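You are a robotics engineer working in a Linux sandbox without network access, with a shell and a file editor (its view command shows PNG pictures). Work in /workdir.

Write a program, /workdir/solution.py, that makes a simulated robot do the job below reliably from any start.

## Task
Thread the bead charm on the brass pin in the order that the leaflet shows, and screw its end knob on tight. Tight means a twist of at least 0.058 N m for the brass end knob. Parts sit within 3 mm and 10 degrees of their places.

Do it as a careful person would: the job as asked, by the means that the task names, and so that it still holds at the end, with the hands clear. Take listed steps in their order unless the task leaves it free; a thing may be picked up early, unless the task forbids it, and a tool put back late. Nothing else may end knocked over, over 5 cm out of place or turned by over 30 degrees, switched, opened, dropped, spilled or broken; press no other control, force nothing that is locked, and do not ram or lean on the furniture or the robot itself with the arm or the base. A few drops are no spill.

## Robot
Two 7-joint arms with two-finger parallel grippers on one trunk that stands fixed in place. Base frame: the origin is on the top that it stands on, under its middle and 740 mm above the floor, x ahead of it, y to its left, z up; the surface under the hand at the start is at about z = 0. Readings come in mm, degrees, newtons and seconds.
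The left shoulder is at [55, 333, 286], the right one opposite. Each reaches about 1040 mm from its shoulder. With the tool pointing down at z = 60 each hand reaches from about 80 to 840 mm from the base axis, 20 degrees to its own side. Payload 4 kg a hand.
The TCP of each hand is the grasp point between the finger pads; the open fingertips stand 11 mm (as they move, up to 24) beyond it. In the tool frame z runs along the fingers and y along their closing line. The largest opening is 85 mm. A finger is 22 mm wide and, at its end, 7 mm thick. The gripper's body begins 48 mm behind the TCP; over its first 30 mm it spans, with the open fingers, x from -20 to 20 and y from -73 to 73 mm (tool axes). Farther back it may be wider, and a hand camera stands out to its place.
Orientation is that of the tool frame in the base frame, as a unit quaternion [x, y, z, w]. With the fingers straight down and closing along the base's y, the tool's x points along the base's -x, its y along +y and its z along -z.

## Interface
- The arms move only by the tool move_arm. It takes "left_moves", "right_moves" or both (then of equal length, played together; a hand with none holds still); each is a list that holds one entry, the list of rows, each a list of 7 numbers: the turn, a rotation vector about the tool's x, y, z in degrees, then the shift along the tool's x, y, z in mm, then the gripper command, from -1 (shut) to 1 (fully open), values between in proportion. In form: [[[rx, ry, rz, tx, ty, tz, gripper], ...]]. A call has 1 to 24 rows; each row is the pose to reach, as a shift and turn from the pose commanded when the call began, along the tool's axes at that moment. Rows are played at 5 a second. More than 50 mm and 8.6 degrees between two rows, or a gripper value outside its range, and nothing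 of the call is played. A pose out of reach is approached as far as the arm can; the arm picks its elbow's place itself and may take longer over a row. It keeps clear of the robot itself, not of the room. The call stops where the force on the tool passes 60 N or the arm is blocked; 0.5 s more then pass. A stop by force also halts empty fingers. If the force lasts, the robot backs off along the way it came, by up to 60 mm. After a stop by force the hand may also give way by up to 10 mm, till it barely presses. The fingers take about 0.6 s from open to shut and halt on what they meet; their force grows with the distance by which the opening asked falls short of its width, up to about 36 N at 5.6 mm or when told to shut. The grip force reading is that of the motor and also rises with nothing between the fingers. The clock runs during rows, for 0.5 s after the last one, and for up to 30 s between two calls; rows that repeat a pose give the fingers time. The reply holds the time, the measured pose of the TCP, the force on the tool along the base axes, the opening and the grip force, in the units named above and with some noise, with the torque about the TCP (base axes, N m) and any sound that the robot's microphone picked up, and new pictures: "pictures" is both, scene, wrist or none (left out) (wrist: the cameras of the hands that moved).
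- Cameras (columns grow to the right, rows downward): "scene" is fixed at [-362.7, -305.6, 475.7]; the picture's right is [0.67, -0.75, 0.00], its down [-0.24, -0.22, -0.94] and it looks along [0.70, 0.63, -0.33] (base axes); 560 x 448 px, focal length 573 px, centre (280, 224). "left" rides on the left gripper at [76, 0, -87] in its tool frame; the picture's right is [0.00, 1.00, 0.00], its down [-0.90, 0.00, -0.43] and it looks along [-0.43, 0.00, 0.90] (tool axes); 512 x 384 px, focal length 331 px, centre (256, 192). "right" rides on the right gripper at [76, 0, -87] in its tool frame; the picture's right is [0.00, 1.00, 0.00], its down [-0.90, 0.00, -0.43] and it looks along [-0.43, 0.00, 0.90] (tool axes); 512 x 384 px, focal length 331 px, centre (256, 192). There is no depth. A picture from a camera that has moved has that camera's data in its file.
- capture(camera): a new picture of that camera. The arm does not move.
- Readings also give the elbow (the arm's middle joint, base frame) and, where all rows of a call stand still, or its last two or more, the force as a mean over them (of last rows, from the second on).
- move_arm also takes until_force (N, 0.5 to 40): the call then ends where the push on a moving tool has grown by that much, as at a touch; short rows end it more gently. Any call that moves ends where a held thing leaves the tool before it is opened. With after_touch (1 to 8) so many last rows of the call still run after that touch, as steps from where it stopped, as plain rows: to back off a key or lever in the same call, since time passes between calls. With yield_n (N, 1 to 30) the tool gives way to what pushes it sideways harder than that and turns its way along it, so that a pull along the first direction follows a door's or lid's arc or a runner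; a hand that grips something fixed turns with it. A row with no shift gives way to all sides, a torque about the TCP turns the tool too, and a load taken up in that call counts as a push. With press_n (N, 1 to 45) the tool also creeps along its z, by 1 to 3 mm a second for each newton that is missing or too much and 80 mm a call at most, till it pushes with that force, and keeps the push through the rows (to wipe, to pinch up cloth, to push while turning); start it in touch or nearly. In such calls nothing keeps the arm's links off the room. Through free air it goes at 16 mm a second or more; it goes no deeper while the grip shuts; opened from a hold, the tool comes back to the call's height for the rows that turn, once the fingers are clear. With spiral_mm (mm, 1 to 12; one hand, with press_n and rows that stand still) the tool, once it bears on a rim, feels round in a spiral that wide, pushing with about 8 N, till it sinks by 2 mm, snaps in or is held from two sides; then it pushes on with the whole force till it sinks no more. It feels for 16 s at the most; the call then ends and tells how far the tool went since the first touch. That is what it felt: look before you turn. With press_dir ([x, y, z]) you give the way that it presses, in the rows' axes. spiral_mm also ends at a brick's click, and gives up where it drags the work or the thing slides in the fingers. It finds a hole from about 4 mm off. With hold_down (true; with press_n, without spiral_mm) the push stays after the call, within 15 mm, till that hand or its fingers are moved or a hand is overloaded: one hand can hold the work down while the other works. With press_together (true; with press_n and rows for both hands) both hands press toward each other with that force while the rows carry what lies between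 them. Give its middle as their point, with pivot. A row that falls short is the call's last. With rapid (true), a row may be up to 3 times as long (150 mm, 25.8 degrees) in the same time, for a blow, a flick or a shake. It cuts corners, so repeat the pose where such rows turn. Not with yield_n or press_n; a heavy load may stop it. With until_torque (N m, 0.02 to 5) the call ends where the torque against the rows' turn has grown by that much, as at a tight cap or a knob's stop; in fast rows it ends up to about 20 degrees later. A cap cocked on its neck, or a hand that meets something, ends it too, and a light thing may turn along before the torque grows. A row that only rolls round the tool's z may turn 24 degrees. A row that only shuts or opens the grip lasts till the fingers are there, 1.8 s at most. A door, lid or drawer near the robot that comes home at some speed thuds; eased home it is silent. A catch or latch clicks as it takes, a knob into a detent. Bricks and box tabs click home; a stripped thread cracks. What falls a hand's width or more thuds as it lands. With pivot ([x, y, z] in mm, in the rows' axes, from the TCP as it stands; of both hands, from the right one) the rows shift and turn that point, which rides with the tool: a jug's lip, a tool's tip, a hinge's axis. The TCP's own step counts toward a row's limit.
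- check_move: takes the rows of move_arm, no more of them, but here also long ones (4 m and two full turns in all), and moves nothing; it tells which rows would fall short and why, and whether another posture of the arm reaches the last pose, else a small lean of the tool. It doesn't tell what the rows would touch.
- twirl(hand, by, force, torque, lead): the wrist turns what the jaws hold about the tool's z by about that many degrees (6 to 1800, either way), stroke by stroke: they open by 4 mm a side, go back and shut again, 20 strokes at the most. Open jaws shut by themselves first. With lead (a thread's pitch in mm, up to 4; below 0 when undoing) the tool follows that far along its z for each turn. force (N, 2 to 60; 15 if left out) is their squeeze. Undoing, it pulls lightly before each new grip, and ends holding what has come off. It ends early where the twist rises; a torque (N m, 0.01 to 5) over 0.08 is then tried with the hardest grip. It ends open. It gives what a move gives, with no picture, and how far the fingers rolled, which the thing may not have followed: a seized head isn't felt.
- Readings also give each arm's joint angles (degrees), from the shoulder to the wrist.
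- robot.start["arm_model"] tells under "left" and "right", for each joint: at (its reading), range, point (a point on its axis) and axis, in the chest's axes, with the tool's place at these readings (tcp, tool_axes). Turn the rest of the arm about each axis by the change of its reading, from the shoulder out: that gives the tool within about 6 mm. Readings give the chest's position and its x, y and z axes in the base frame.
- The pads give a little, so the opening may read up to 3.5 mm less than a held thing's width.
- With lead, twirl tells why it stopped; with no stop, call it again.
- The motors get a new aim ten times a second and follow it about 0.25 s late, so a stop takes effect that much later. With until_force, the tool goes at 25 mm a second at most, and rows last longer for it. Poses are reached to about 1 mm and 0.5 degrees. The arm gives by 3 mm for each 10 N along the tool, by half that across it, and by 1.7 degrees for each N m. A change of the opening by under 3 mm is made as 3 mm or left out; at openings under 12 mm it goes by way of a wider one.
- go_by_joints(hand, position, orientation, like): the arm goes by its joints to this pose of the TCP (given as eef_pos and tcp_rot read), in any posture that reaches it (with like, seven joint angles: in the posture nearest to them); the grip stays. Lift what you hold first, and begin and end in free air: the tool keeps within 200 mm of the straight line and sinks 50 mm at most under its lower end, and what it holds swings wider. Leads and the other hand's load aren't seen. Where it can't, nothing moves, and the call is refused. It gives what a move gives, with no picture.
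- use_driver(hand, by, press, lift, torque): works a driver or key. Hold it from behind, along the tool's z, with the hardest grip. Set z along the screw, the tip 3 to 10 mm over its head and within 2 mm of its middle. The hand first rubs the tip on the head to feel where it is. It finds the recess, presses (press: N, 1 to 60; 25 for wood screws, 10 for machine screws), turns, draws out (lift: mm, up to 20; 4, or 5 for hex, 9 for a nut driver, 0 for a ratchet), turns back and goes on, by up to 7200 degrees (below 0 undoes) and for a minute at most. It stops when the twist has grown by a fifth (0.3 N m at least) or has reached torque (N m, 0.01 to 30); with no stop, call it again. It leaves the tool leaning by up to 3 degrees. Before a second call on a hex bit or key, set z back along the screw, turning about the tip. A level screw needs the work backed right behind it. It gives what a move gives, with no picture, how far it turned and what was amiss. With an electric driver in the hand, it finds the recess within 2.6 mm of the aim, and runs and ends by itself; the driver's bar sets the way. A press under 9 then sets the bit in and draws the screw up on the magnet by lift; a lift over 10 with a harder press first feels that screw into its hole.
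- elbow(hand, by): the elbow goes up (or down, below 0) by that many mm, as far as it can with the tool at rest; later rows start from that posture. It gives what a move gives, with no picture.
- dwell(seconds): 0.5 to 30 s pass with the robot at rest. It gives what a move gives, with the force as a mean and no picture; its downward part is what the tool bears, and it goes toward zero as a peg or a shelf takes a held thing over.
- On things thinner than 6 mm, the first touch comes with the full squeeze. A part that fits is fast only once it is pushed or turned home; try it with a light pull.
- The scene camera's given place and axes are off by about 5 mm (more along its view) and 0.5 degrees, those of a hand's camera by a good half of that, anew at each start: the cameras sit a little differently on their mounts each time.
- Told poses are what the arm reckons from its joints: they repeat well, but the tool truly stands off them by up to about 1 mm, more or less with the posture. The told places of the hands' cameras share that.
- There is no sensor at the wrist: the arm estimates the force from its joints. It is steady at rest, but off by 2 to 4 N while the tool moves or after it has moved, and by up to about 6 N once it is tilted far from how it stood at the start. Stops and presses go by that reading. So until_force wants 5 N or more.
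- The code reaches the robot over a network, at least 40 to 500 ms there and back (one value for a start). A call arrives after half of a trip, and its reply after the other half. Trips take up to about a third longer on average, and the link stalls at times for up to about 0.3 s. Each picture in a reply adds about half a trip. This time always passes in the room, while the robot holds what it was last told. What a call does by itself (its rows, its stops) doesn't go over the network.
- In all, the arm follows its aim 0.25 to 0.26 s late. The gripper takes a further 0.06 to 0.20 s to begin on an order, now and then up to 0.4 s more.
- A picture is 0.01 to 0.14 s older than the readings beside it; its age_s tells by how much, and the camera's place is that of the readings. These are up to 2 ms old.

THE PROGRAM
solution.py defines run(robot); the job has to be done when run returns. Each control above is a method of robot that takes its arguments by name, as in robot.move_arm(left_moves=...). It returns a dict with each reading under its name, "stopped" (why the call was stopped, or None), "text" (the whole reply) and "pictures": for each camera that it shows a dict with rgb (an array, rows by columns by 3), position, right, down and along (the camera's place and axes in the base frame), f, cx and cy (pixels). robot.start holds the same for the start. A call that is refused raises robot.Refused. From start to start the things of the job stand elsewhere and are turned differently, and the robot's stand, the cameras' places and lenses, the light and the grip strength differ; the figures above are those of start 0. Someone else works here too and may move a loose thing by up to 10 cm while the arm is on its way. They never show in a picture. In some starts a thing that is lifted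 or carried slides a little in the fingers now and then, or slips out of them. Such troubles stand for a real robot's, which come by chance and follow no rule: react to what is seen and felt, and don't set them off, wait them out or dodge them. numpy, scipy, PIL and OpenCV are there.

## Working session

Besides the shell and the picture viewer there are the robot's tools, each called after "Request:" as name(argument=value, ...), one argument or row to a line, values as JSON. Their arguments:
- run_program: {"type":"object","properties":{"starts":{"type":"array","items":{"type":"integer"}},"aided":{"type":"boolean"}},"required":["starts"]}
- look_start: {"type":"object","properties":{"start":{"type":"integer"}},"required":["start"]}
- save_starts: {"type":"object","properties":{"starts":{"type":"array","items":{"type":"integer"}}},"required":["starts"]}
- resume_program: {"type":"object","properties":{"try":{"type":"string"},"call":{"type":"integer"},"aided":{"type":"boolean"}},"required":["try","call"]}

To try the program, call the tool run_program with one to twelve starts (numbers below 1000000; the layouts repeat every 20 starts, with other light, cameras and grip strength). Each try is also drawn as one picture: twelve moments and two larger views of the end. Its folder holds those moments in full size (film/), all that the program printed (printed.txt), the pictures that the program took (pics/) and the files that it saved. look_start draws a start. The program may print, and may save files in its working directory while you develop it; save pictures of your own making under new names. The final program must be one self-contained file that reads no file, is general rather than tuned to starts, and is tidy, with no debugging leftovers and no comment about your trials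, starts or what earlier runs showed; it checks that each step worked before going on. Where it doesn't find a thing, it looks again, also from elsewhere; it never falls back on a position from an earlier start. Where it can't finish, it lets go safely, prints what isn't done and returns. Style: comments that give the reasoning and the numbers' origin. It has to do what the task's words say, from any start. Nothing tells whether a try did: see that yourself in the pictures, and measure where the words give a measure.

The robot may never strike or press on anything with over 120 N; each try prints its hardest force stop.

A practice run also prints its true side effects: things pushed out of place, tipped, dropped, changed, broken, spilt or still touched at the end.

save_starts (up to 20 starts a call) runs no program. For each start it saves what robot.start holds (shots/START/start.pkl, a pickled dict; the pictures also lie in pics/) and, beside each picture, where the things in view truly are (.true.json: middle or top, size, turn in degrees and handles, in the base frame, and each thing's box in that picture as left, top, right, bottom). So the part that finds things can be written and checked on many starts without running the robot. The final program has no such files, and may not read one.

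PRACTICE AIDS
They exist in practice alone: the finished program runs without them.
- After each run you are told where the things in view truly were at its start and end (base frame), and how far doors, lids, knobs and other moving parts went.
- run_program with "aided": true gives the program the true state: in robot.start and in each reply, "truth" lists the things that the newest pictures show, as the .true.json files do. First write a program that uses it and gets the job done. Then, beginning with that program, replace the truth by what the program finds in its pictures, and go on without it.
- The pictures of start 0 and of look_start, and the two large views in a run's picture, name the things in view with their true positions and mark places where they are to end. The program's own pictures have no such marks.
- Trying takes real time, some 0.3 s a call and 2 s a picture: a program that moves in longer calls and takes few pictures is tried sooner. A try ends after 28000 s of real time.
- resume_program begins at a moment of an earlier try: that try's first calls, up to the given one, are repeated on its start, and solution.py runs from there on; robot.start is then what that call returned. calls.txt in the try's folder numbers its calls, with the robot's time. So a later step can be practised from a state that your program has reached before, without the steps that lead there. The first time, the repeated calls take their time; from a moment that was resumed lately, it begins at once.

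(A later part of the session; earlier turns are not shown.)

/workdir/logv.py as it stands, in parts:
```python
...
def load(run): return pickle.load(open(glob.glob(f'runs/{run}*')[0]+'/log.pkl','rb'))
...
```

Request:
run_program(
  starts=[1000,1001,1002,1003,1004,1005,1006,1007,1008,1009],
)

```text
start 1000: the program ran to its end; ended at 625 s after 234 calls; force stops 0; side effects: none; picture: runs/026_start1000/film.png
truly, at the start (base frame, mm): large turquoise bead middle [187.0, 131.0, 8.0], turned 49.0 degrees; large china bead middle [322.0, 401.0, 10.0], turned 69.0 degrees; large agate bead middle [473.0, 78.0, 11.0], turned 89.0 degrees; large walnut bead middle [264.0, 217.0, 9.0], turned 175.0 degrees; large jade bead middle [260.0, 174.0, 10.0], turned 163.0 degrees; large amber bead middle [193.0, 242.0, 9.0], turned -79.0 degrees; large obsidian bead middle [220.0, 369.0, 7.0], turned -82.0 degrees; brass end knob middle [472.0, 113.0, 8.0], turned 148.0 degrees; large glass bead middle [278.0, 292.0, 21.0], turned -90.0 degrees; large amethyst bead middle [382.0, 344.0, 19.0], turned -90.0 degrees; bead board middle [330.0, 318.0, 8.0], turned -90.0 degrees; bead board middle [330.0, 48.0, 8.0], turned -90.0 degrees; large quartz bead middle [278.0, 74.0, 21.0], turned -90.0 degrees; brass bead pin middle [320.0, 183.0, 86.0], turned -90.0 degrees; leaflet middle [613.0, 144.0, 133.0], turned -93.0 degrees; bobbin spindle middle [315.0, -186.0, 47.0], turned -90.0 degrees
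truly, at the end (base frame, mm): large turquoise bead middle [320.0, 182.0, 37.0], turned -133.0 degrees; large china bead middle [320.0, 183.0, 55.0], turned -136.0 degrees; large agate bead middle [320.0, 183.0, 76.0], turned 88.0 degrees; large walnut bead middle [321.0, 183.0, 95.0], turned 167.0 degrees; large jade bead middle [320.0, 183.0, 114.0], turned 25.0 degrees; large amber bead middle [320.0, 183.0, 132.0], turned 0.0 degrees; large obsidian bead middle [320.0, 183.0, 149.0], turned 47.0 degrees; brass end knob middle [320.0, 183.0, 165.0], turned 99.0 degrees; leaflet middle [613.0, 144.0, 133.0], turned -93.0 degrees; brass bead pin middle [320.0, 183.0, 86.0], turned -90.0 degrees; large amethyst bead middle [382.0, 344.0, 19.0], turned -90.0 degrees; bobbin spindle middle [315.0, -186.0, 47.0], turned -90.0 degrees; bead board middle [330.0, 318.0, 8.0], turned -90.0 degrees; large glass bead middle [278.0, 292.0, 21.0], turned -90.0 degrees; spooler parts board middle [355.0, -232.0, 12.0], turned -90.0 degrees; large quartz bead middle [278.0, 74.0, 21.0], turned -90.0 degrees
The leaflet shows: turquoise bead, china bead, agate bead, walnut bead, jade bead, amber bead, obsidian bead, end knob
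The charm is threaded and its knob is tight.

start 1001: the program ran to its end; ended at 580 s after 225 calls; force stops 0; side effects: none; picture: runs/026_start1001/film.png
truly, at the start (base frame, mm): large turquoise bead middle [278.0, 127.0, 19.0], turned 141.0 degrees; large china bead middle [315.0, 451.0, 10.0], turned -76.0 degrees; large agate bead middle [476.0, 147.0, 11.0], turned 32.0 degrees; large walnut bead middle [333.0, 405.0, 21.0], turned 50.0 degrees; large jade bead middle [414.0, 184.0, 10.0], turned 85.0 degrees; large amber bead middle [230.0, 234.0, 9.0], turned 179.0 degrees; large obsidian bead middle [300.0, 297.0, 7.0], turned 150.0 degrees; brass end knob middle [433.0, 113.0, 8.0], turned 41.0 degrees; large amethyst bead middle [382.0, 394.0, 19.0], turned -90.0 degrees; bobbin spindle middle [315.0, -136.0, 47.0], turned -90.0 degrees; large glass bead middle [278.0, 342.0, 21.0], turned -90.0 degrees; bead board middle [330.0, 368.0, 8.0], turned -90.0 degrees; brass bead pin middle [320.0, 233.0, 86.0], turned -90.0 degrees; bead board middle [275.0, 66.0, 8.0], turned -59.0 degrees; crank handle middle [315.0, -182.0, 40.0], turned -90.0 degrees; large quartz bead middle [217.0, 61.0, 21.0], turned -59.0 degrees
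truly, at the end (base frame, mm): large turquoise bead middle [320.0, 233.0, 37.0], turned -61.0 degrees; large china bead middle [320.0, 233.0, 55.0], turned 98.0 degrees; large agate bead middle [321.0, 234.0, 76.0], turned 25.0 degrees; large walnut bead middle [321.0, 234.0, 95.0], turned -138.0 degrees; large jade bead middle [320.0, 233.0, 114.0], turned 83.0 degrees; large amber bead middle [321.0, 233.0, 132.0], turned -43.0 degrees; large obsidian bead middle [321.0, 233.0, 149.0], turned 150.0 degrees; brass end knob middle [320.0, 233.0, 165.0], turned 2.0 degrees; brass bead pin middle [320.0, 233.0, 86.0], turned -89.0 degrees; leaflet middle [628.0, 242.0, 133.0], turned -90.0 degrees; drive wheel middle [421.0, -182.0, 26.0], turned -90.0 degrees; bobbin spindle middle [315.0, -136.0, 47.0], turned -90.0 degrees; spooler parts board middle [355.0, -182.0, 12.0], turned -90.0 degrees; large amethyst bead middle [382.0, 394.0, 19.0], turned -90.0 degrees; large glass bead middle [278.0, 342.0, 21.0], turned -90.0 degrees; bead board middle [330.0, 368.0, 8.0], turned -90.0 degrees
The leaflet shows: turquoise bead, china bead, agate bead, walnut bead, jade bead, amber bead, obsidian bead, end knob
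The charm is threaded and its knob is tight.

start 1002: the program ran to its end; ended at 956 s after 300 calls; force stops 0; side effects: none; picture: runs/026_start1002/film.png
truly, at the start (base frame, mm): large turquoise bead middle [276.0, 244.0, 8.0], turned -21.0 degrees; large china bead middle [450.0, 200.0, 10.0], turned -78.0 degrees; large agate bead middle [194.0, 55.0, 11.0], turned 86.0 degrees; large walnut bead middle [404.0, 212.0, 9.0], turned 120.0 degrees; large jade bead middle [314.0, 371.0, 21.0], turned 88.0 degrees; large amber bead middle [345.0, 346.0, 9.0], turned -30.0 degrees; large obsidian bead middle [287.0, 169.0, 7.0], turned -31.0 degrees; brass end knob middle [434.0, 376.0, 8.0], turned 155.0 degrees; brass bead pin middle [320.0, 233.0, 86.0], turned -90.0 degrees; large amethyst bead middle [319.0, 409.0, 19.0], turned -106.0 degrees; large glass bead middle [204.0, 388.0, 21.0], turned -106.0 degrees; bead board middle [262.0, 399.0, 8.0], turned -106.0 degrees; bobbin spindle middle [315.0, -136.0, 47.0], turned -90.0 degrees; bead board middle [330.0, 98.0, 8.0], turned -90.0 degrees; large quartz bead middle [278.0, 124.0, 21.0], turned -90.0 degrees; crank handle middle [315.0, -182.0, 40.0], turned -90.0 degrees
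truly, at the end (base frame, mm): large turquoise bead middle [320.0, 233.0, 37.0], turned -168.0 degrees; large china bead middle [450.0, 200.0, 10.0], turned -78.0 degrees; large agate bead middle [194.0, 55.0, 11.0], turned 86.0 degrees; large walnut bead middle [404.0, 212.0, 9.0], turned 120.0 degrees; large jade bead middle [314.0, 371.0, 21.0], turned 88.0 degrees; large amber bead middle [345.0, 346.0, 9.0], turned -30.0 degrees; large obsidian bead middle [287.0, 169.0, 7.0], turned -31.0 degrees; brass end knob middle [434.0, 376.0, 8.0], turned 155.0 degrees; leaflet middle [602.0, 215.0, 133.0], turned -95.0 degrees; brass bead pin middle [320.0, 233.0, 86.0], turned -90.0 degrees; crank handle middle [315.0, -182.0, 40.0], turned -90.0 degrees; drive wheel middle [421.0, -182.0, 26.0], turned -90.0 degrees; bead board middle [330.0, 98.0, 8.0], turned -90.0 degrees; bare white bobbin middle [315.0, -228.0, 33.0], turned -90.0 degrees; large quartz bead middle [278.0, 124.0, 21.0], turned -90.0 degrees; bobbin spindle middle [315.0, -136.0, 47.0], turned -90.0 degrees
The leaflet shows: turquoise bead, china bead, agate bead, walnut bead, jade bead, amber bead, obsidian bead, end knob
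turquoise bead: it is not in the fingers, which are 0.0 mm apart
turquoise bead: it is not to be seen
turquoise bead: it is not to be seen
turquoise bead: the left arm did not get through: stopped in row 9 (left hand): the arm was blocked (upper arm on something outside); the commanded pose is now the measured one
turquoise bead: it is not to be seen
turquoise bead: it is not to be seen
turquoise bead: it is not to be seen
turquoise bead: the left arm did not get through: stopped in row 12 (left hand): the arm was blocked (upper arm on something outside); the commanded pose is now the measured one
turquoise bead: it is not to be seen
turquoise bead: it is not to be seen
turquoise bead: it is not to be seen
turquoise bead: it is not to be seen
turquoise bead: it is not to be seen
Stopped: the turquoise bead could not be put on. Not done: turquoise bead, china bead, agate bead, walnut bead, jade bead, amber bead, obsidian bead, end knob.

start 1003: the program ran to its end; ended at 640 s after 241 calls; force stops 0; side effects: none; picture: runs/026_start1003/film.png
truly, at the start (base frame, mm): large turquoise bead middle [326.0, 62.0, 19.0], turned -174.0 degrees; large china bead middle [375.0, 341.0, 21.0], turned -177.0 degrees; large agate bead middle [202.0, 104.0, 11.0], turned 72.0 degrees; large walnut bead middle [258.0, 436.0, 9.0], turned 1.0 degrees; large jade bead middle [465.0, 162.0, 10.0], turned 147.0 degrees; large amber bead middle [365.0, 239.0, 9.0], turned -19.0 degrees; large obsidian bead middle [467.0, 325.0, 7.0], turned -106.0 degrees; brass end knob middle [195.0, 200.0, 8.0], turned -154.0 degrees; bead board middle [339.0, 75.0, 8.0], turned -92.0 degrees; large quartz bead middle [288.0, 103.0, 21.0], turned -92.0 degrees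; large amethyst bead middle [360.0, 391.0, 19.0], turned -87.0 degrees; bobbin spindle middle [315.0, -136.0, 47.0], turned -90.0 degrees; brass bead pin middle [320.0, 233.0, 86.0], turned -90.0 degrees; bead board middle [309.0, 363.0, 8.0], turned -87.0 degrees; large glass bead middle [258.0, 334.0, 21.0], turned -87.0 degrees; crank handle middle [315.0, -182.0, 40.0], turned -90.0 degrees
truly, at the end (base frame, mm): large turquoise bead middle [320.0, 233.0, 37.0], turned -31.0 degrees; large china bead middle [321.0, 233.0, 55.0], turned -109.0 degrees; large agate bead middle [321.0, 233.0, 76.0], turned 74.0 degrees; large walnut bead middle [321.0, 233.0, 95.0], turned 153.0 degrees; large jade bead middle [320.0, 233.0, 114.0], turned 148.0 degrees; large amber bead middle [320.0, 233.0, 132.0], turned 65.0 degrees; large obsidian bead middle [320.0, 233.0, 149.0], turned -98.0 degrees; brass end knob middle [320.0, 233.0, 165.0], turned -72.0 degrees; leaflet middle [617.0, 155.0, 133.0], turned -89.0 degrees; brass bead pin middle [320.0, 233.0, 86.0], turned -90.0 degrees; drive wheel middle [421.0, -182.0, 26.0], turned -90.0 degrees; large quartz bead middle [288.0, 103.0, 21.0], turned -92.0 degrees; bead board middle [339.0, 75.0, 8.0], turned -92.0 degrees; spooler parts board middle [355.0, -182.0, 12.0], turned -90.0 degrees; large amethyst bead middle [360.0, 391.0, 19.0], turned -87.0 degrees; large glass bead middle [258.0, 334.0, 21.0], turned -87.0 degrees
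The leaflet shows: turquoise bead, china bead, agate bead, walnut bead, jade bead, amber bead, obsidian bead, end knob
The charm is threaded and its knob is tight.

start 1004: the program ran to its end; ended at 929 s after 373 calls; force stops 0; side effects: none; picture: runs/026_start1004/film.png
truly, at the start (base frame, mm): large turquoise bead middle [222.0, -30.0, 8.0], turned 31.0 degrees; large china bead middle [397.0, 195.0, 10.0], turned 41.0 degrees; large agate bead middle [266.0, 414.0, 11.0], turned -52.0 degrees; large walnut bead middle [335.0, 205.0, 9.0], turned -54.0 degrees; large jade bead middle [295.0, 243.0, 10.0], turned -125.0 degrees; large amber bead middle [292.0, 123.0, 9.0], turned 31.0 degrees; large obsidian bead middle [407.0, 349.0, 7.0], turned 28.0 degrees; brass end knob middle [237.0, -71.0, 8.0], turned -167.0 degrees; leaflet middle [535.0, 174.0, 133.0], turned -90.0 degrees; brass bead pin middle [270.0, 183.0, 86.0], turned -90.0 degrees; large glass bead middle [205.0, 269.0, 21.0], turned -74.0 degrees; large amethyst bead middle [291.0, 347.0, 19.0], turned -74.0 degrees; bead board middle [248.0, 308.0, 8.0], turned -74.0 degrees; bead board middle [252.0, 60.0, 8.0], turned -92.0 degrees; large quartz bead middle [201.0, 87.0, 21.0], turned -92.0 degrees; bobbin spindle middle [265.0, -186.0, 47.0], turned -90.0 degrees
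truly, at the end (base frame, mm): large turquoise bead middle [271.0, 183.0, 37.0], turned -159.0 degrees; large china bead middle [270.0, 183.0, 55.0], turned 52.0 degrees; large agate bead middle [270.0, 184.0, 76.0], turned 119.0 degrees; large walnut bead middle [271.0, 183.0, 95.0], turned -12.0 degrees; large jade bead middle [270.0, 184.0, 114.0], turned -119.0 degrees; large amber bead middle [270.0, 184.0, 132.0], turned -158.0 degrees; large obsidian bead middle [270.0, 184.0, 149.0], turned 145.0 degrees; brass end knob middle [270.0, 183.0, 165.0], turned -87.0 degrees; leaflet middle [535.0, 174.0, 133.0], turned -90.0 degrees; brass bead pin middle [270.0, 183.0, 86.0], turned -90.0 degrees; drive wheel middle [371.0, -232.0, 26.0], turned -90.0 degrees; bobbin spindle middle [265.0, -186.0, 47.0], turned -90.0 degrees; large amethyst bead middle [291.0, 347.0, 19.0], turned -74.0 degrees; spooler parts board middle [305.0, -232.0, 12.0], turned -90.0 degrees; bead board middle [248.0, 308.0, 8.0], turned -74.0 degrees; bead board middle [252.0, 60.0, 8.0], turned -92.0 degrees
The leaflet shows: turquoise bead, china bead, agate bead, walnut bead, jade bead, amber bead, obsidian bead, end knob
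agate bead: the left arm did not get through: stopped in row 12 (left hand): the held thing left the tool; the commanded pose is now the measured one
end knob: the left arm did not get through: stopped in row 4 (left hand): the held thing left the tool; the commanded pose is now the measured one
end knob: the left arm did not get through: stopped in row 3 (left hand): the held thing left the tool; the commanded pose is now the measured one
end knob: the left arm did not get through: stopped in row 4 (left hand): the held thing left the tool; the commanded pose is now the measured one
The charm is threaded and its knob is tight.

start 1005: the program ran to its end; ended at 869 s after 339 calls; force stops 0; side effects: none; picture: runs/026_start1005/film.png
truly, at the start (base frame, mm): large turquoise bead middle [212.0, 161.0, 8.0], turned 125.0 degrees; large china bead middle [395.0, 599.0, 10.0], turned 152.0 degrees; large agate bead middle [272.0, 437.0, 11.0], turned 133.0 degrees; large walnut bead middle [206.0, 256.0, 9.0], turned 150.0 degrees; large amber bead middle [194.0, 336.0, 9.0], turned -141.0 degrees; large obsidian bead middle [436.0, 253.0, 18.0], turned 60.0 degrees; brass end knob middle [324.0, 427.0, 16.0], turned 4.0 degrees; crank handle middle [315.0, -32.0, 40.0], turned -90.0 degrees; bobbin spindle middle [315.0, 14.0, 47.0], turned -90.0 degrees; drive wheel middle [421.0, -32.0, 26.0], turned -90.0 degrees; bare white bobbin middle [315.0, -78.0, 33.0], turned -90.0 degrees; spooler parts board middle [355.0, -32.0, 12.0], turned -90.0 degrees; axle thumb nut middle [258.0, 16.0, 19.0], turned -90.0 degrees; brass bead pin middle [320.0, 383.0, 86.0], turned -90.0 degrees; large amethyst bead middle [382.0, 544.0,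 19.0], turned -90.0 degrees; large quartz bead middle [304.0, 244.0, 21.0], turned -63.0 degrees
truly, at the end (base frame, mm): large turquoise bead middle [319.0, 384.0, 37.0], turned -57.0 degrees; large china bead middle [320.0, 383.0, 55.0], turned -41.0 degrees; large agate bead middle [320.0, 383.0, 75.0], turned 134.0 degrees; large walnut bead middle [320.0, 383.0, 95.0], turned -98.0 degrees; large jade bead middle [320.0, 384.0, 113.0], turned -65.0 degrees; large amber bead middle [320.0, 383.0, 132.0], turned -29.0 degrees; large obsidian bead middle [320.0, 383.0, 149.0], turned 99.0 degrees; brass end knob middle [324.0, 427.0, 16.0], turned 4.0 degrees; bead board middle [362.0, 244.0, 8.0], turned -63.0 degrees; large quartz bead middle [304.0, 244.0, 21.0], turned -63.0 degrees; leaflet middle [619.0, -287.0, 133.0], turned -90.0 degrees; leaflet middle [590.0, 395.0, 133.0], turned -91.0 degrees; bobbin spindle middle [315.0, 14.0, 47.0], turned -90.0 degrees; spooler bed middle [320.0, -287.0, 41.0], turned -90.0 degrees; bare white bobbin middle [315.0, -78.0, 33.0], turned -90.0 degrees; drive wheel middle [421.0, -32.0, 26.0], turned -90.0 degrees
The leaflet shows: turquoise bead, china bead, agate bead, walnut bead, jade bead, amber bead, obsidian bead, end knob
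end knob: the fingers met something on the way down
end knob: the fingers met something on the way down
end knob: the fingers met something on the way down
end knob: neither hand can get at it
end knob: neither hand can get at it
end knob: the fingers met something on the way down
end knob: the fingers met something on the way down
end knob: the fingers met something on the way down
end knob: the fingers met something on the way down
end knob: the fingers met something on the way down
end knob: the fingers met something on the way down
end knob: the fingers met something on the way down
end knob: the fingers met something on the way down
end knob: the fingers met something on the way down
end knob: the fingers met something on the way down
Stopped: the end knob could not be put on. Not done: end knob.

start 1006: the program ran to its end; ended at 658 s after 271 calls; force stops 0; side effects: none; picture: runs/026_start1006/film.png
truly, at the start (base frame, mm): large turquoise bead middle [186.0, 305.0, 8.0], turned -14.0 degrees; large china bead middle [242.0, 354.0, 10.0], turned -146.0 degrees; large agate bead middle [175.0, 431.0, 11.0], turned -81.0 degrees; large walnut bead middle [323.0, 497.0, 9.0], turned 135.0 degrees; large jade bead middle [342.0, 233.0, 10.0], turned 82.0 degrees; large amber bead middle [401.0, 113.0, 9.0], turned 146.0 degrees; large obsidian bead middle [305.0, 244.0, 7.0], turned -177.0 degrees; brass end knob middle [429.0, 292.0, 8.0], turned 99.0 degrees; bead board middle [280.0, 148.0, 8.0], turned -90.0 degrees; bobbin spindle middle [265.0, -86.0, 47.0], turned -90.0 degrees; large quartz bead middle [228.0, 174.0, 21.0], turned -90.0 degrees; crank handle middle [265.0, -132.0, 40.0], turned -90.0 degrees;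 drive wheel middle [371.0, -132.0, 26.0], turned -90.0 degrees; brass bead pin middle [270.0, 283.0, 86.0], turned -90.0 degrees; leaflet middle [565.0, 270.0, 133.0], turned -93.0 degrees; spooler parts board middle [305.0, -132.0, 12.0], turned -90.0 degrees
truly, at the end (base frame, mm): large turquoise bead middle [269.0, 283.0, 37.0], turned 154.0 degrees; large china bead middle [269.0, 283.0, 55.0], turned -127.0 degrees; large agate bead middle [270.0, 283.0, 76.0], turned -1.0 degrees; large walnut bead middle [270.0, 283.0, 95.0], turned -60.0 degrees; large jade bead middle [270.0, 283.0, 114.0], turned -135.0 degrees; large amber bead middle [270.0, 283.0, 132.0], turned -45.0 degrees; large obsidian bead middle [270.0, 283.0, 149.0], turned -84.0 degrees; brass end knob middle [270.0, 283.0, 165.0], turned 67.0 degrees; leaflet middle [565.0, 270.0, 133.0], turned -93.0 degrees; brass bead pin middle [270.0, 283.0, 86.0], turned -90.0 degrees; bead board middle [280.0, 148.0, 8.0], turned -90.0 degrees; leaflet middle [569.0, -387.0, 133.0], turned -90.0 degrees; drive wheel middle [371.0, -132.0, 26.0], turned -90.0 degrees; large quartz bead middle [228.0, 174.0, 21.0], turned -90.0 degrees; spooler parts board middle [305.0, -132.0, 12.0], turned -90.0 degrees; bobbin spindle middle [265.0, -86.0, 47.0], turned -90.0 degrees
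The leaflet shows: turquoise bead, china bead, agate bead, walnut bead, jade bead, amber bead, obsidian bead, end knob
amber bead: it is not in the fingers, which are 0.0 mm apart
The charm is threaded and its knob is tight.

start 1007: the program ran to its end; ended at 560 s after 233 calls; force stops 0; side effects: none; picture: runs/026_start1007/film.png
truly, at the start (base frame, mm): large turquoise bead middle [339.0, -23.0, 8.0], turned 139.0 degrees; large china bead middle [444.0, 178.0, 10.0], turned 78.0 degrees; large agate bead middle [186.0, 264.0, 11.0], turned -123.0 degrees; large walnut bead middle [227.0, 319.0, 9.0], turned -153.0 degrees; large jade bead middle [222.0, 72.0, 10.0], turned -63.0 degrees; large amber bead middle [466.0, 69.0, 9.0], turned -99.0 degrees; large obsidian bead middle [368.0, 218.0, 7.0], turned 173.0 degrees; brass end knob middle [194.0, -24.0, 8.0], turned -50.0 degrees; brass bead pin middle [320.0, 183.0, 86.0], turned -90.0 degrees; large quartz bead middle [301.0, 82.0, 21.0], turned -92.0 degrees; bead board middle [352.0, 54.0, 8.0], turned -92.0 degrees; large glass bead middle [278.0, 292.0, 21.0], turned -90.0 degrees; large amethyst bead middle [382.0, 344.0, 19.0], turned -90.0 degrees; bead board middle [330.0, 318.0, 8.0], turned -90.0 degrees; leaflet middle [623.0, 180.0, 133.0], turned -92.0 degrees; bobbin spindle middle [315.0, -186.0, 47.0], turned -90.0 degrees
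truly, at the end (base frame, mm): large turquoise bead middle [320.0, 184.0, 37.0], turned -36.0 degrees; large china bead middle [320.0, 183.0, 55.0], turned 89.0 degrees; large agate bead middle [320.0, 183.0, 76.0], turned -7.0 degrees; large walnut bead middle [320.0, 183.0, 95.0], turned -71.0 degrees; large jade bead middle [320.0, 183.0, 114.0], turned -43.0 degrees; large amber bead middle [320.0, 183.0, 132.0], turned -46.0 degrees; large obsidian bead middle [320.0, 183.0, 149.0], turned -96.0 degrees; brass end knob middle [320.0, 183.0, 165.0], turned -52.0 degrees; brass bead pin middle [320.0, 183.0, 86.0], turned -89.0 degrees; leaflet middle [623.0, 180.0, 133.0], turned -92.0 degrees; large amethyst bead middle [382.0, 344.0, 19.0], turned -90.0 degrees; large quartz bead middle [301.0, 82.0, 21.0], turned -92.0 degrees; bead board middle [352.0, 54.0, 8.0], turned -92.0 degrees; bead board middle [330.0, 318.0, 8.0], turned -90.0 degrees; large glass bead middle [278.0, 292.0, 21.0], turned -90.0 degrees; spooler parts board middle [355.0, -232.0, 12.0], turned -90.0 degrees
The leaflet shows: turquoise bead, china bead, agate bead, walnut bead, jade bead, amber bead, obsidian bead, end knob
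The charm is threaded and its knob is tight.

start 1008: the program ran to its end; ended at 585 s after 227 calls; force stops 0; side effects: none; picture: runs/026_start1008/film.png
truly, at the start (base frame, mm): large turquoise bead middle [409.0, 267.0, 8.0], turned 16.0 degrees; large china bead middle [268.0, 483.0, 21.0], turned -55.0 degrees; large agate bead middle [437.0, 130.0, 11.0], turned 158.0 degrees; large walnut bead middle [471.0, 313.0, 9.0], turned 93.0 degrees; large jade bead middle [461.0, 260.0, 10.0], turned 97.0 degrees; large amber bead middle [230.0, 103.0, 9.0], turned 136.0 degrees; large obsidian bead middle [207.0, 368.0, 7.0], turned -35.0 degrees; brass end knob middle [456.0, 389.0, 8.0], turned 45.0 degrees; large amethyst bead middle [380.0, 467.0, 19.0], turned -96.0 degrees; bead board middle [325.0, 447.0, 8.0], turned -96.0 degrees; large glass bead middle [271.0, 426.0, 21.0], turned -96.0 degrees; brass bead pin middle [320.0, 283.0, 86.0], turned -90.0 degrees; leaflet middle [627.0, 252.0, 133.0], turned -90.0 degrees; bead board middle [330.0, 148.0, 8.0], turned -90.0 degrees; large quartz bead middle [278.0, 174.0, 21.0], turned -90.0 degrees; drive wheel middle [421.0, -132.0, 26.0], turned -90.0 degrees
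truly, at the end (base frame, mm): large turquoise bead middle [320.0, 283.0, 37.0], turned -160.0 degrees; large china bead middle [319.0, 283.0, 55.0], turned 101.0 degrees; large agate bead middle [320.0, 283.0, 76.0], turned -135.0 degrees; large walnut bead middle [321.0, 283.0, 95.0], turned 98.0 degrees; large jade bead middle [320.0, 283.0, 114.0], turned 99.0 degrees; large amber bead middle [320.0, 283.0, 132.0], turned -133.0 degrees; large obsidian bead middle [321.0, 283.0, 149.0], turned 17.0 degrees; brass end knob middle [320.0, 283.0, 165.0], turned 4.0 degrees; leaflet middle [627.0, 252.0, 133.0], turned -90.0 degrees; brass bead pin middle [320.0, 283.0, 86.0], turned -88.0 degrees; bead board middle [330.0, 148.0, 8.0], turned -90.0 degrees; large quartz bead middle [278.0, 174.0, 21.0], turned -90.0 degrees; drive wheel middle [421.0, -132.0, 26.0], turned -90.0 degrees; bobbin spindle middle [315.0, -86.0, 47.0], turned -90.0 degrees; spooler parts board middle [355.0, -132.0, 12.0], turned -90.0 degrees; leaflet middle [619.0, -387.0, 133.0], turned -90.0 degrees
The leaflet shows: turquoise bead, china bead, agate bead, walnut bead, jade bead, amber bead, obsidian bead, end knob
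The charm is threaded and its knob is tight.

start 1009: the program ran to its end; ended at 562 s after 221 calls; force stops 0; side effects: none; picture: runs/026_start1009/film.png
truly, at the start (base frame, mm): large turquoise bead middle [332.0, 113.0, 8.0], turned -179.0 degrees; large china bead middle [441.0, 188.0, 10.0], turned -75.0 degrees; large agate bead middle [357.0, 397.0, 11.0], turned 110.0 degrees; large walnut bead middle [458.0, 50.0, 9.0], turned -8.0 degrees; large jade bead middle [216.0, 121.0, 10.0], turned -112.0 degrees; large amber bead middle [449.0, 253.0, 9.0], turned -10.0 degrees; large obsidian bead middle [378.0, 123.0, 7.0], turned 63.0 degrees; brass end knob middle [402.0, 211.0, 8.0], turned -99.0 degrees; brass bead pin middle [320.0, 183.0, 86.0], turned -90.0 degrees; large quartz bead middle [278.0, 74.0, 21.0], turned -90.0 degrees; bead board middle [330.0, 48.0, 8.0], turned -90.0 degrees; leaflet middle [591.0, 167.0, 133.0], turned -90.0 degrees; bobbin spindle middle [315.0, -186.0, 47.0], turned -90.0 degrees; large glass bead middle [278.0, 292.0, 21.0], turned -90.0 degrees; large amethyst bead middle [382.0, 344.0, 19.0], turned -90.0 degrees; bead board middle [330.0, 318.0, 8.0], turned -90.0 degrees
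truly, at the end (base frame, mm): large turquoise bead middle [320.0, 182.0, 37.0], turned 7.0 degrees; large china bead middle [320.0, 183.0, 55.0], turned -5.0 degrees; large agate bead middle [320.0, 183.0, 76.0], turned -77.0 degrees; large walnut bead middle [321.0, 183.0, 95.0], turned 30.0 degrees; large jade bead middle [320.0, 182.0, 114.0], turned -112.0 degrees; large amber bead middle [320.0, 183.0, 132.0], turned -11.0 degrees; large obsidian bead middle [320.0, 183.0, 149.0], turned 73.0 degrees; brass end knob middle [320.0, 183.0, 165.0], turned -122.0 degrees; leaflet middle [591.0, 167.0, 133.0], turned -90.0 degrees; brass bead pin middle [320.0, 183.0, 86.0], turned -90.0 degrees; drive wheel middle [421.0, -232.0, 26.0], turned -90.0 degrees; large amethyst bead middle [382.0, 344.0, 19.0], turned -90.0 degrees; bead board middle [330.0, 318.0, 8.0], turned -90.0 degrees; large glass bead middle [278.0, 292.0, 21.0], turned -90.0 degrees; spooler parts board middle [355.0, -232.0, 12.0], turned -90.0 degrees; large quartz bead middle [278.0, 74.0, 21.0], turned -90.0 degrees
The leaflet shows: turquoise bead, china bead, agate bead, walnut bead, jade bead, amber bead, obsidian bead, end knob
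The charm is threaded and its knob is tight.
```

View /workdir/runs/026_start1002/film.png

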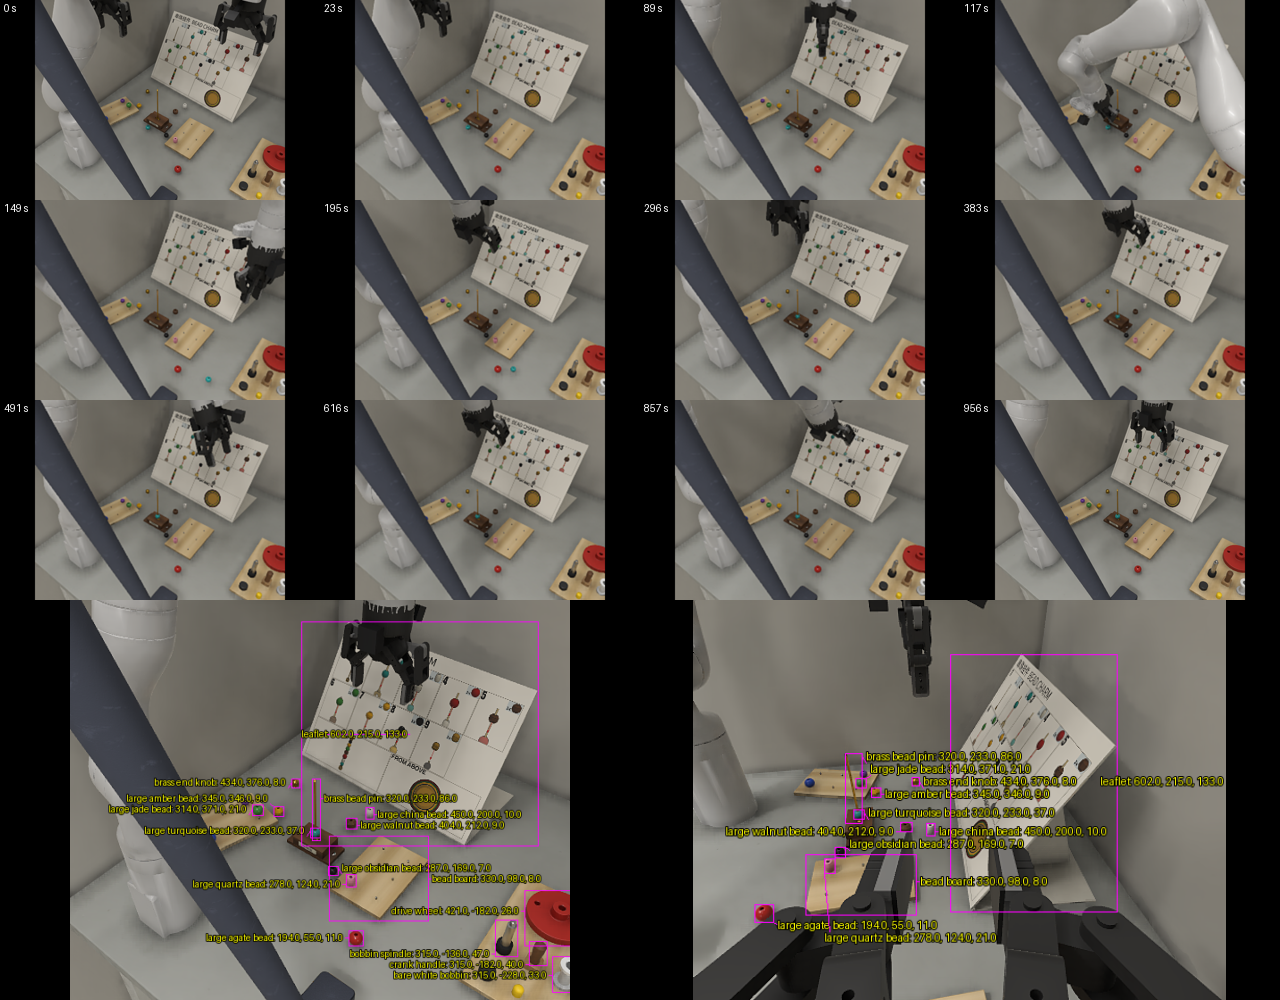

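```bash
cd /workdir && ls runs/026_start1002 runs/026_start1002/pics | head -60; sed -n 1,110p runs/026_start1002/calls.txt | cut -c1-220
```

```text
runs/026_start1002:
calls.txt
film
film.png
pics
printed.txt
solution.py

runs/026_start1002/pics:
000_left.json
000_left.png
000_right.json
000_right.png
000_scene.json
000_scene.png
023_left.json
023_left.png
026_left.json
026_left.png
028_left.json
028_left.png
031_left.json
031_left.png
051_right.json
051_right.png
080_left.json
080_left.png
088_left.json
088_left.png
090_left.json
090_left.png
096_left.json
096_left.png
099_left.json
099_left.png
109_left.json
109_left.png
110_right.json
110_right.png
118_right.json
118_right.png
121_left.json
121_left.png
123_left.json
123_left.png
129_left.json
129_left.png
132_left.json
132_left.png
134_left.json
134_left.png
137_left.json
137_left.png
139_left.json
139_left.png
141_left.json
141_left.png
144_left.json
144_left.png
146_left.json
1 2.4 s go_by_joints
2 5.1 s go_by_joints
3 7.8 s go_by_joints
4 10.5 s go_by_joints
5 13.2 s go_by_joints
6 15.8 s go_by_joints
7 18.3 s go_by_joints
8 20.8 s go_by_joints
9 23.2 s go_by_joints
10 25.6 s go_by_joints
11 27.9 s go_by_joints
12 30.8 s go_by_joints
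13 33.7 s go_by_joints
14 36.5 s go_by_joints
15 38.8 s go_by_joints
16 39.6 s move_arm
17 39.7 s capture
18 43.8 s move_arm
19 43.9 s capture
20 47.9 s move_arm
21 48.0 s capture
22 51.9 s move_arm
23 52.1 s capture
24 84.2 s go_by_joints
25 86.8 s go_by_joints
26 89.3 s go_by_joints
27 91.9 s go_by_joints
28 94.8 s go_by_joints
29 97.3 s go_by_joints
30 99.8 s go_by_joints
31 102.2 s go_by_joints
32 104.8 s go_by_joints
33 107.5 s go_by_joints
34 109.4 s go_by_joints
35 114.7 s move_arm
36 117.1 s move_arm
37 117.3 s capture
38 120.7 s move_arm
39 122.7 s move_arm
40 124.1 s move_arm
41 125.5 s move_arm
42 130.8 s move_arm
43 132.7 s move_arm
44 134.2 s move_arm
45 135.5 s move_arm
46 137.7 s move_arm
47 140.1 s go_by_joints
48 143.0 s go_by_joints
49 145.8 s go_by_joints
50 148.7 s go_by_joints
51 151.3 s go_by_joints
52 154.0 s go_by_joints
53 156.5 s go_by_joints
54 158.9 s go_by_joints
55 161.4 s go_by_joints
56 164.1 s go_by_joints
57 166.1 s go_by_joints
58 167.1 s go_by_joints
59 171.2 s move_arm
60 171.3 s capture
61 173.5 s move_arm
62 175.5 s move_arm
63 176.9 s move_arm
64 178.2 s move_arm
65 179.8 s move_arm
66 184.3 s move_arm
67 184.6 s capture
68 188.6 s move_arm
69 188.7 s capture
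70 190.7 s go_by_joints
71 192.9 s go_by_joints
72 195.2 s go_by_joints
73 199.0 s move_arm
74 199.1 s capture
75 215.8 s move_arm
76 215.9 s capture
77 217.8 s move_arm
78 219.8 s move_arm
79 221.2 s move_arm
80 222.5 s move_arm
81 227.1 s move_arm
82 230.1 s move_arm
83 231.0 s move_arm
84 233.6 s move_arm
85 233.7 s capture
86 233.9 s capture
87 235.1 s move_arm
88 235.9 s move_arm
89 238.3 s move_arm
90 241.2 s move_arm
91 242.6 s move_arm
92 243.8 s move_arm
93 243.9 s capture
94 246.8 s move_arm
95 249.1 s move_arm
96 249.2 s capture
97 253.1 s move_arm
98 253.3 s capture
99 255.3 s go_by_joints
100 257.6 s go_by_joints
101 259.9 s go_by_joints
102 263.7 s move_arm
103 263.9 s capture
104 280.8 s move_arm
105 281.0 s capture
106 289.2 s move_arm
107 289.3 s capture
108 296.2 s move_arm
109 296.3 s capture
110 301.9 s move_arm
```

```bash
cd /workdir && cat runs/026_start1002/pics/118_right.json; echo; cat runs/026_start1002/pics/110_right.json; python3 - <<'EOF'
import cv2,numpy as np
d='runs/026_start1002/pics/'
a=[cv2.resize(cv2.imread(d+n+'.png'),None,fx=1.5,fy=1.5,interpolation=cv2.INTER_CUBIC) for n in ('109_left','110_right','118_right','121_left')]
cv2.imwrite('v/a.png',np.vstack([np.hstack(a[:2]),np.hstack(a[2:])]))
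EOF
ls *.py
```

```text
{"position": [331.9, 40.7, 239.9], "right": [0.9779, 0.2087, -0.0056], "down": [0.1168, -0.5691, -0.8139], "along": [-0.1731, 0.7953, -0.581], "f": 330.7, "cx": 256.0, "cy": 192.0, "age_s": 0.11}
{"position": [331.8, 40.7, 239.8], "right": [0.9779, 0.2091, -0.0057], "down": [0.1169, -0.569, -0.814], "along": [-0.1735, 0.7953, -0.5808], "f": 330.7, "cx": 256.0, "cy": 192.0, "age_s": 0.093}at.py
bt.py
build.py
calib1.py
calls.py
cam.py
colstat.py
cz.py
dead.py
debug.py
ed.py
explib.py
kc.py
kd.py
ke.py
kf.py
kt.py
kv.py
lf.py
lib.py
logv.py
mast.py
mont.py
neg.py
obstest.py
plantest.py
ptest.py
rt.py
s2.py
seeds.py
simik.py
solution.py
st.py
stest.py
sv.py
t1.py
tidy1.py
truth.py
tt.py
tv.py
vtest.py
why.py
why2.py
why3.py
why4.py
x1.py
x2.py
x3.py
xres.py
```

View /workdir/v/a.png

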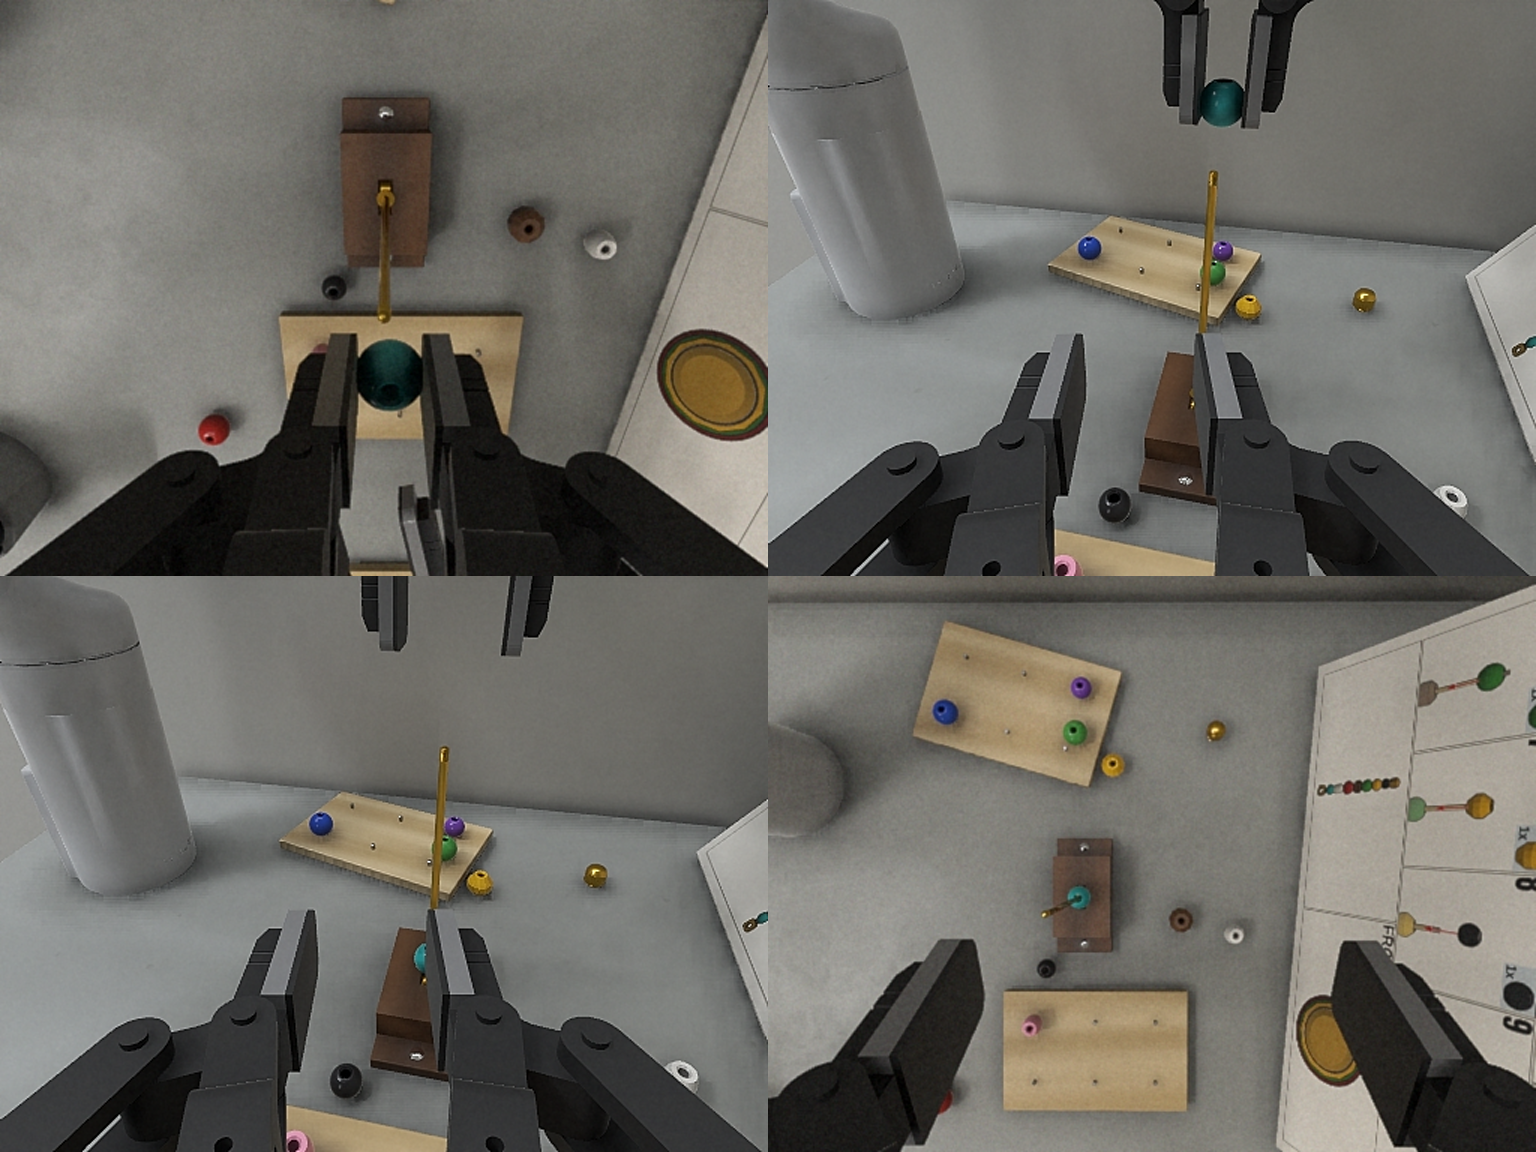

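```bash
cd /workdir && sed -n 93,215p runs/026_start1002/calls.txt | awk '{printf "%s %s %s | ", $1,$2,$4} NR%6==0{print ""}'; echo; python3 - <<'EOF'
import json,glob,numpy as np
for f in sorted(glob.glob('runs/026_start1002/pics/*_left.json')):
    j=json.load(open(f)); n=int(f.split('/')[-1][:3])
    if 118<n<260: print(n, np.round(np.array(j['position'])-[320,233,0]), np.round(j['along'],2), np.round(j['right'],1))
EOF
ls runs/026_start1002/film
```

```text
93 243.9 capture | 94 246.8 move_arm | 95 249.1 move_arm | 96 249.2 capture | 97 253.1 move_arm | 98 253.3 capture | 
99 255.3 go_by_joints | 100 257.6 go_by_joints | 101 259.9 go_by_joints | 102 263.7 move_arm | 103 263.9 capture | 104 280.8 move_arm | 
105 281.0 capture | 106 289.2 move_arm | 107 289.3 capture | 108 296.2 move_arm | 109 296.3 capture | 110 301.9 move_arm | 
111 302.0 capture | 112 309.1 move_arm | 113 309.2 capture | 114 316.2 move_arm | 115 316.4 capture | 116 320.3 move_arm | 
117 320.4 capture | 118 324.5 move_arm | 119 324.6 capture | 120 341.1 move_arm | 121 341.2 capture | 122 349.7 move_arm | 
123 349.8 capture | 124 356.4 move_arm | 125 356.5 capture | 126 363.4 move_arm | 127 363.5 capture | 128 371.7 move_arm | 
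129 371.8 capture | 130 378.7 move_arm | 131 378.8 capture | 132 382.8 move_arm | 133 382.9 capture | 134 385.5 move_arm | 
135 387.5 go_by_joints | 136 389.6 go_by_joints | 137 391.5 go_by_joints | 138 393.8 go_by_joints | 139 397.6 move_arm | 140 397.8 capture | 
141 401.7 move_arm | 142 401.8 capture | 143 405.8 move_arm | 144 405.9 capture | 145 422.4 move_arm | 146 422.5 capture | 
147 431.2 move_arm | 148 431.3 capture | 149 438.2 move_arm | 150 438.3 capture | 151 444.7 move_arm | 152 444.8 capture | 
153 449.8 go_by_joints | 154 452.9 go_by_joints | 155 455.1 go_by_joints | 156 459.0 move_arm | 157 459.1 capture | 158 466.0 move_arm | 
159 466.1 capture | 160 470.1 move_arm | 161 470.2 capture | 162 474.2 move_arm | 163 474.4 capture | 164 490.6 move_arm | 
165 490.7 capture | 166 499.4 move_arm | 167 499.5 capture | 168 506.3 move_arm | 169 506.4 capture | 170 512.8 move_arm | 
171 513.0 capture | 172 520.4 move_arm | 173 520.5 capture | 174 527.4 move_arm | 175 527.7 capture | 176 531.8 move_arm | 
177 531.9 capture | 178 535.9 move_arm | 179 536.1 capture | 180 554.5 move_arm | 181 554.6 capture | 182 563.0 move_arm | 
183 563.2 capture | 184 569.5 move_arm | 185 569.6 capture | 186 576.3 move_arm | 187 576.5 capture | 188 584.3 move_arm | 
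189 584.4 capture | 190 591.3 move_arm | 191 591.4 capture | 192 595.4 move_arm | 193 595.5 capture | 194 598.7 move_arm | 
195 600.7 go_by_joints | 196 603.0 go_by_joints | 197 605.2 go_by_joints | 198 607.5 go_by_joints | 199 611.6 move_arm | 200 611.7 capture | 
201 615.6 move_arm | 202 615.8 capture | 203 619.7 move_arm | 204 619.8 capture | 205 634.7 move_arm | 206 634.9 capture | 
207 643.2 move_arm | 208 643.4 capture | 209 648.9 move_arm | 210 649.0 capture | 211 655.0 move_arm | 212 655.2 capture | 
213 660.9 go_by_joints | 214 664.0 go_by_joints | 215 666.2 go_by_joints | 
121 [ 64.  32. 441.] [-0.   -0.01 -1.  ] [ 1. -0. -0.]
123 [ 95.  -2. 441.] [-0.01  0.   -1.  ] [-0. -1. -0.]
129 [ 62. -35. 442.] [ 0.    0.01 -1.  ] [-1. -0. -0.]
132 [  64. -204.  441.] [-0.    0.01 -1.  ] [-1. -0.  0.]
134 [  40. -150.  417.] [-0.43 -0.   -0.9 ] [-0. -1.  0.]
137 [107.  58. 410.] [-0.51  0.   -0.86] [-0. -1.  0.]
139 [116. -62. 446.] [ 0.25 -0.   -0.97] [-0. -1.  0.]
141 [ 43. 142. 441.] [-0.   -0.01 -1.  ] [ 1.  0. -0.]
144 [ 63.  31. 441.] [ 0.   -0.01 -1.  ] [1. 0. 0.]
146 [ 95.  -1. 442.] [-0. -0. -1.] [-0. -1.  0.]
148 [ 64. -35. 440.] [-0.01  0.01 -1.  ] [-1. -0.  0.]
151 [  63. -204.  440.] [ 0.    0.01 -1.  ] [-1. -0. -0.]
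153 [  40. -150.  417.] [-0.43 -0.   -0.9 ] [ 0. -1.  0.]
155 [107.  58. 410.] [-0.5  -0.   -0.86] [-0. -1.  0.]
158 [116. -62. 445.] [ 0.25  0.01 -0.97] [-0. -1. -0.]
160 [ 43. 140. 441.] [ 0.01 -0.01 -1.  ] [ 1. -0.  0.]
162 [ 64.  31. 440.] [-0.01 -0.01 -1.  ] [ 1. -0. -0.]
165 [ 96.  -1. 441.] [-0.  0. -1.] [ 0. -1. -0.]
172 [ 64.  30. 441.] [-0.01 -0.01 -1.  ] [ 1. -0. -0.]
174 [ 94.  -1. 441.] [-0. -0. -1.] [ 0. -1.  0.]
177 [ 64. -35. 441.] [-0.    0.01 -1.  ] [-1.  0.  0.]
179 [  63. -203.  441.] [-0.  0. -1.] [-1.  0.  0.]
182 [  39. -152.  417.] [-0.43  0.   -0.9 ] [ 0. -1. -0.]
184 [107.  59. 410.] [-0.5   0.   -0.86] [-0. -1.  0.]
186 [117. -61. 445.] [ 0.24 -0.   -0.97] [ 0. -1.  0.]
192 [ 42. 140. 441.] [ 0.01 -0.01 -1.  ] [ 1. -0.  0.]
194 [ 64.  31. 440.] [-0.   -0.01 -1.  ] [ 1. -0. -0.]
196 [ 96.  -1. 441.] [-0.01  0.   -1.  ] [ 0. -1. -0.]
198 [ 63. -33. 441.] [ 0.  0. -1.] [-1.  0. -0.]
201 [  64. -204.  440.] [-0.    0.01 -1.  ] [-1.  0.  0.]
203 [  39. -151.  417.] [-0.43  0.   -0.9 ] [-0. -1. -0.]
205 [107.  58. 410.] [-0.51 -0.   -0.86] [-0. -1.  0.]
207 [116. -61. 445.] [ 0.25 -0.   -0.97] [ 0. -1.  0.]
210 [ 44. 140. 442.] [-0.   -0.01 -1.  ] [ 1.  0. -0.]
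212 [ 63.  31. 440.] [ 0.   -0.01 -1.  ] [1. 0. 0.]
214 [ 96.  -1. 442.] [-0.01  0.   -1.  ] [-0. -1. -0.]
216 [ 63. -35. 440.] [ 0.    0.01 -1.  ] [-1.  0. -0.]
219 [  64. -204.  441.] [-0.    0.01 -1.  ] [-1.  0.  0.]
221 [  40. -152.  417.] [-0.44 -0.   -0.9 ] [ 0. -1. -0.]
223 [106.  60. 409.] [-0.5  -0.01 -0.86] [ 0. -1.  0.]
225 [116. -62. 445.] [ 0.25  0.   -0.97] [-0. -1. -0.]
228 [ 44. 141. 441.] [-0.   -0.01 -1.  ] [ 1. -0. -0.]
230 [ 62.  31. 442.] [-0.   -0.01 -1.  ] [ 1.  0. -0.]
232 [ 96.  -0. 441.] [-0.   -0.01 -1.  ] [-0. -1.  0.]
239 [ 63.  31. 441.] [ 0.   -0.01 -1.  ] [1. 0. 0.]
242 [ 95.  -1. 441.] [-0.   -0.01 -1.  ] [-0. -1.  0.]
244 [ 64. -34. 441.] [-0.    0.01 -1.  ] [-1. -0.  0.]
246 [  64. -205.  440.] [-0.    0.01 -1.  ] [-1. -0.  0.]
248 [  39. -150.  417.] [-0.42 -0.   -0.91] [ 0. -1.  0.]
251 [107.  59. 411.] [-0.5   0.   -0.86] [-0. -1. -0.]
253 [116. -62. 446.] [ 0.25 -0.   -0.97] [-0. -1.  0.]
258 [ 43. 140. 441.] [-0. -0. -1.] [ 1. -0. -0.]
00_0s.png
01_23s.png
02_89s.png
03_117s.png
04_149s.png
05_195s.png
06_296s.png
07_383s.png
08_491s.png
09_616s.png
10_857s.png
11_956s.png
```

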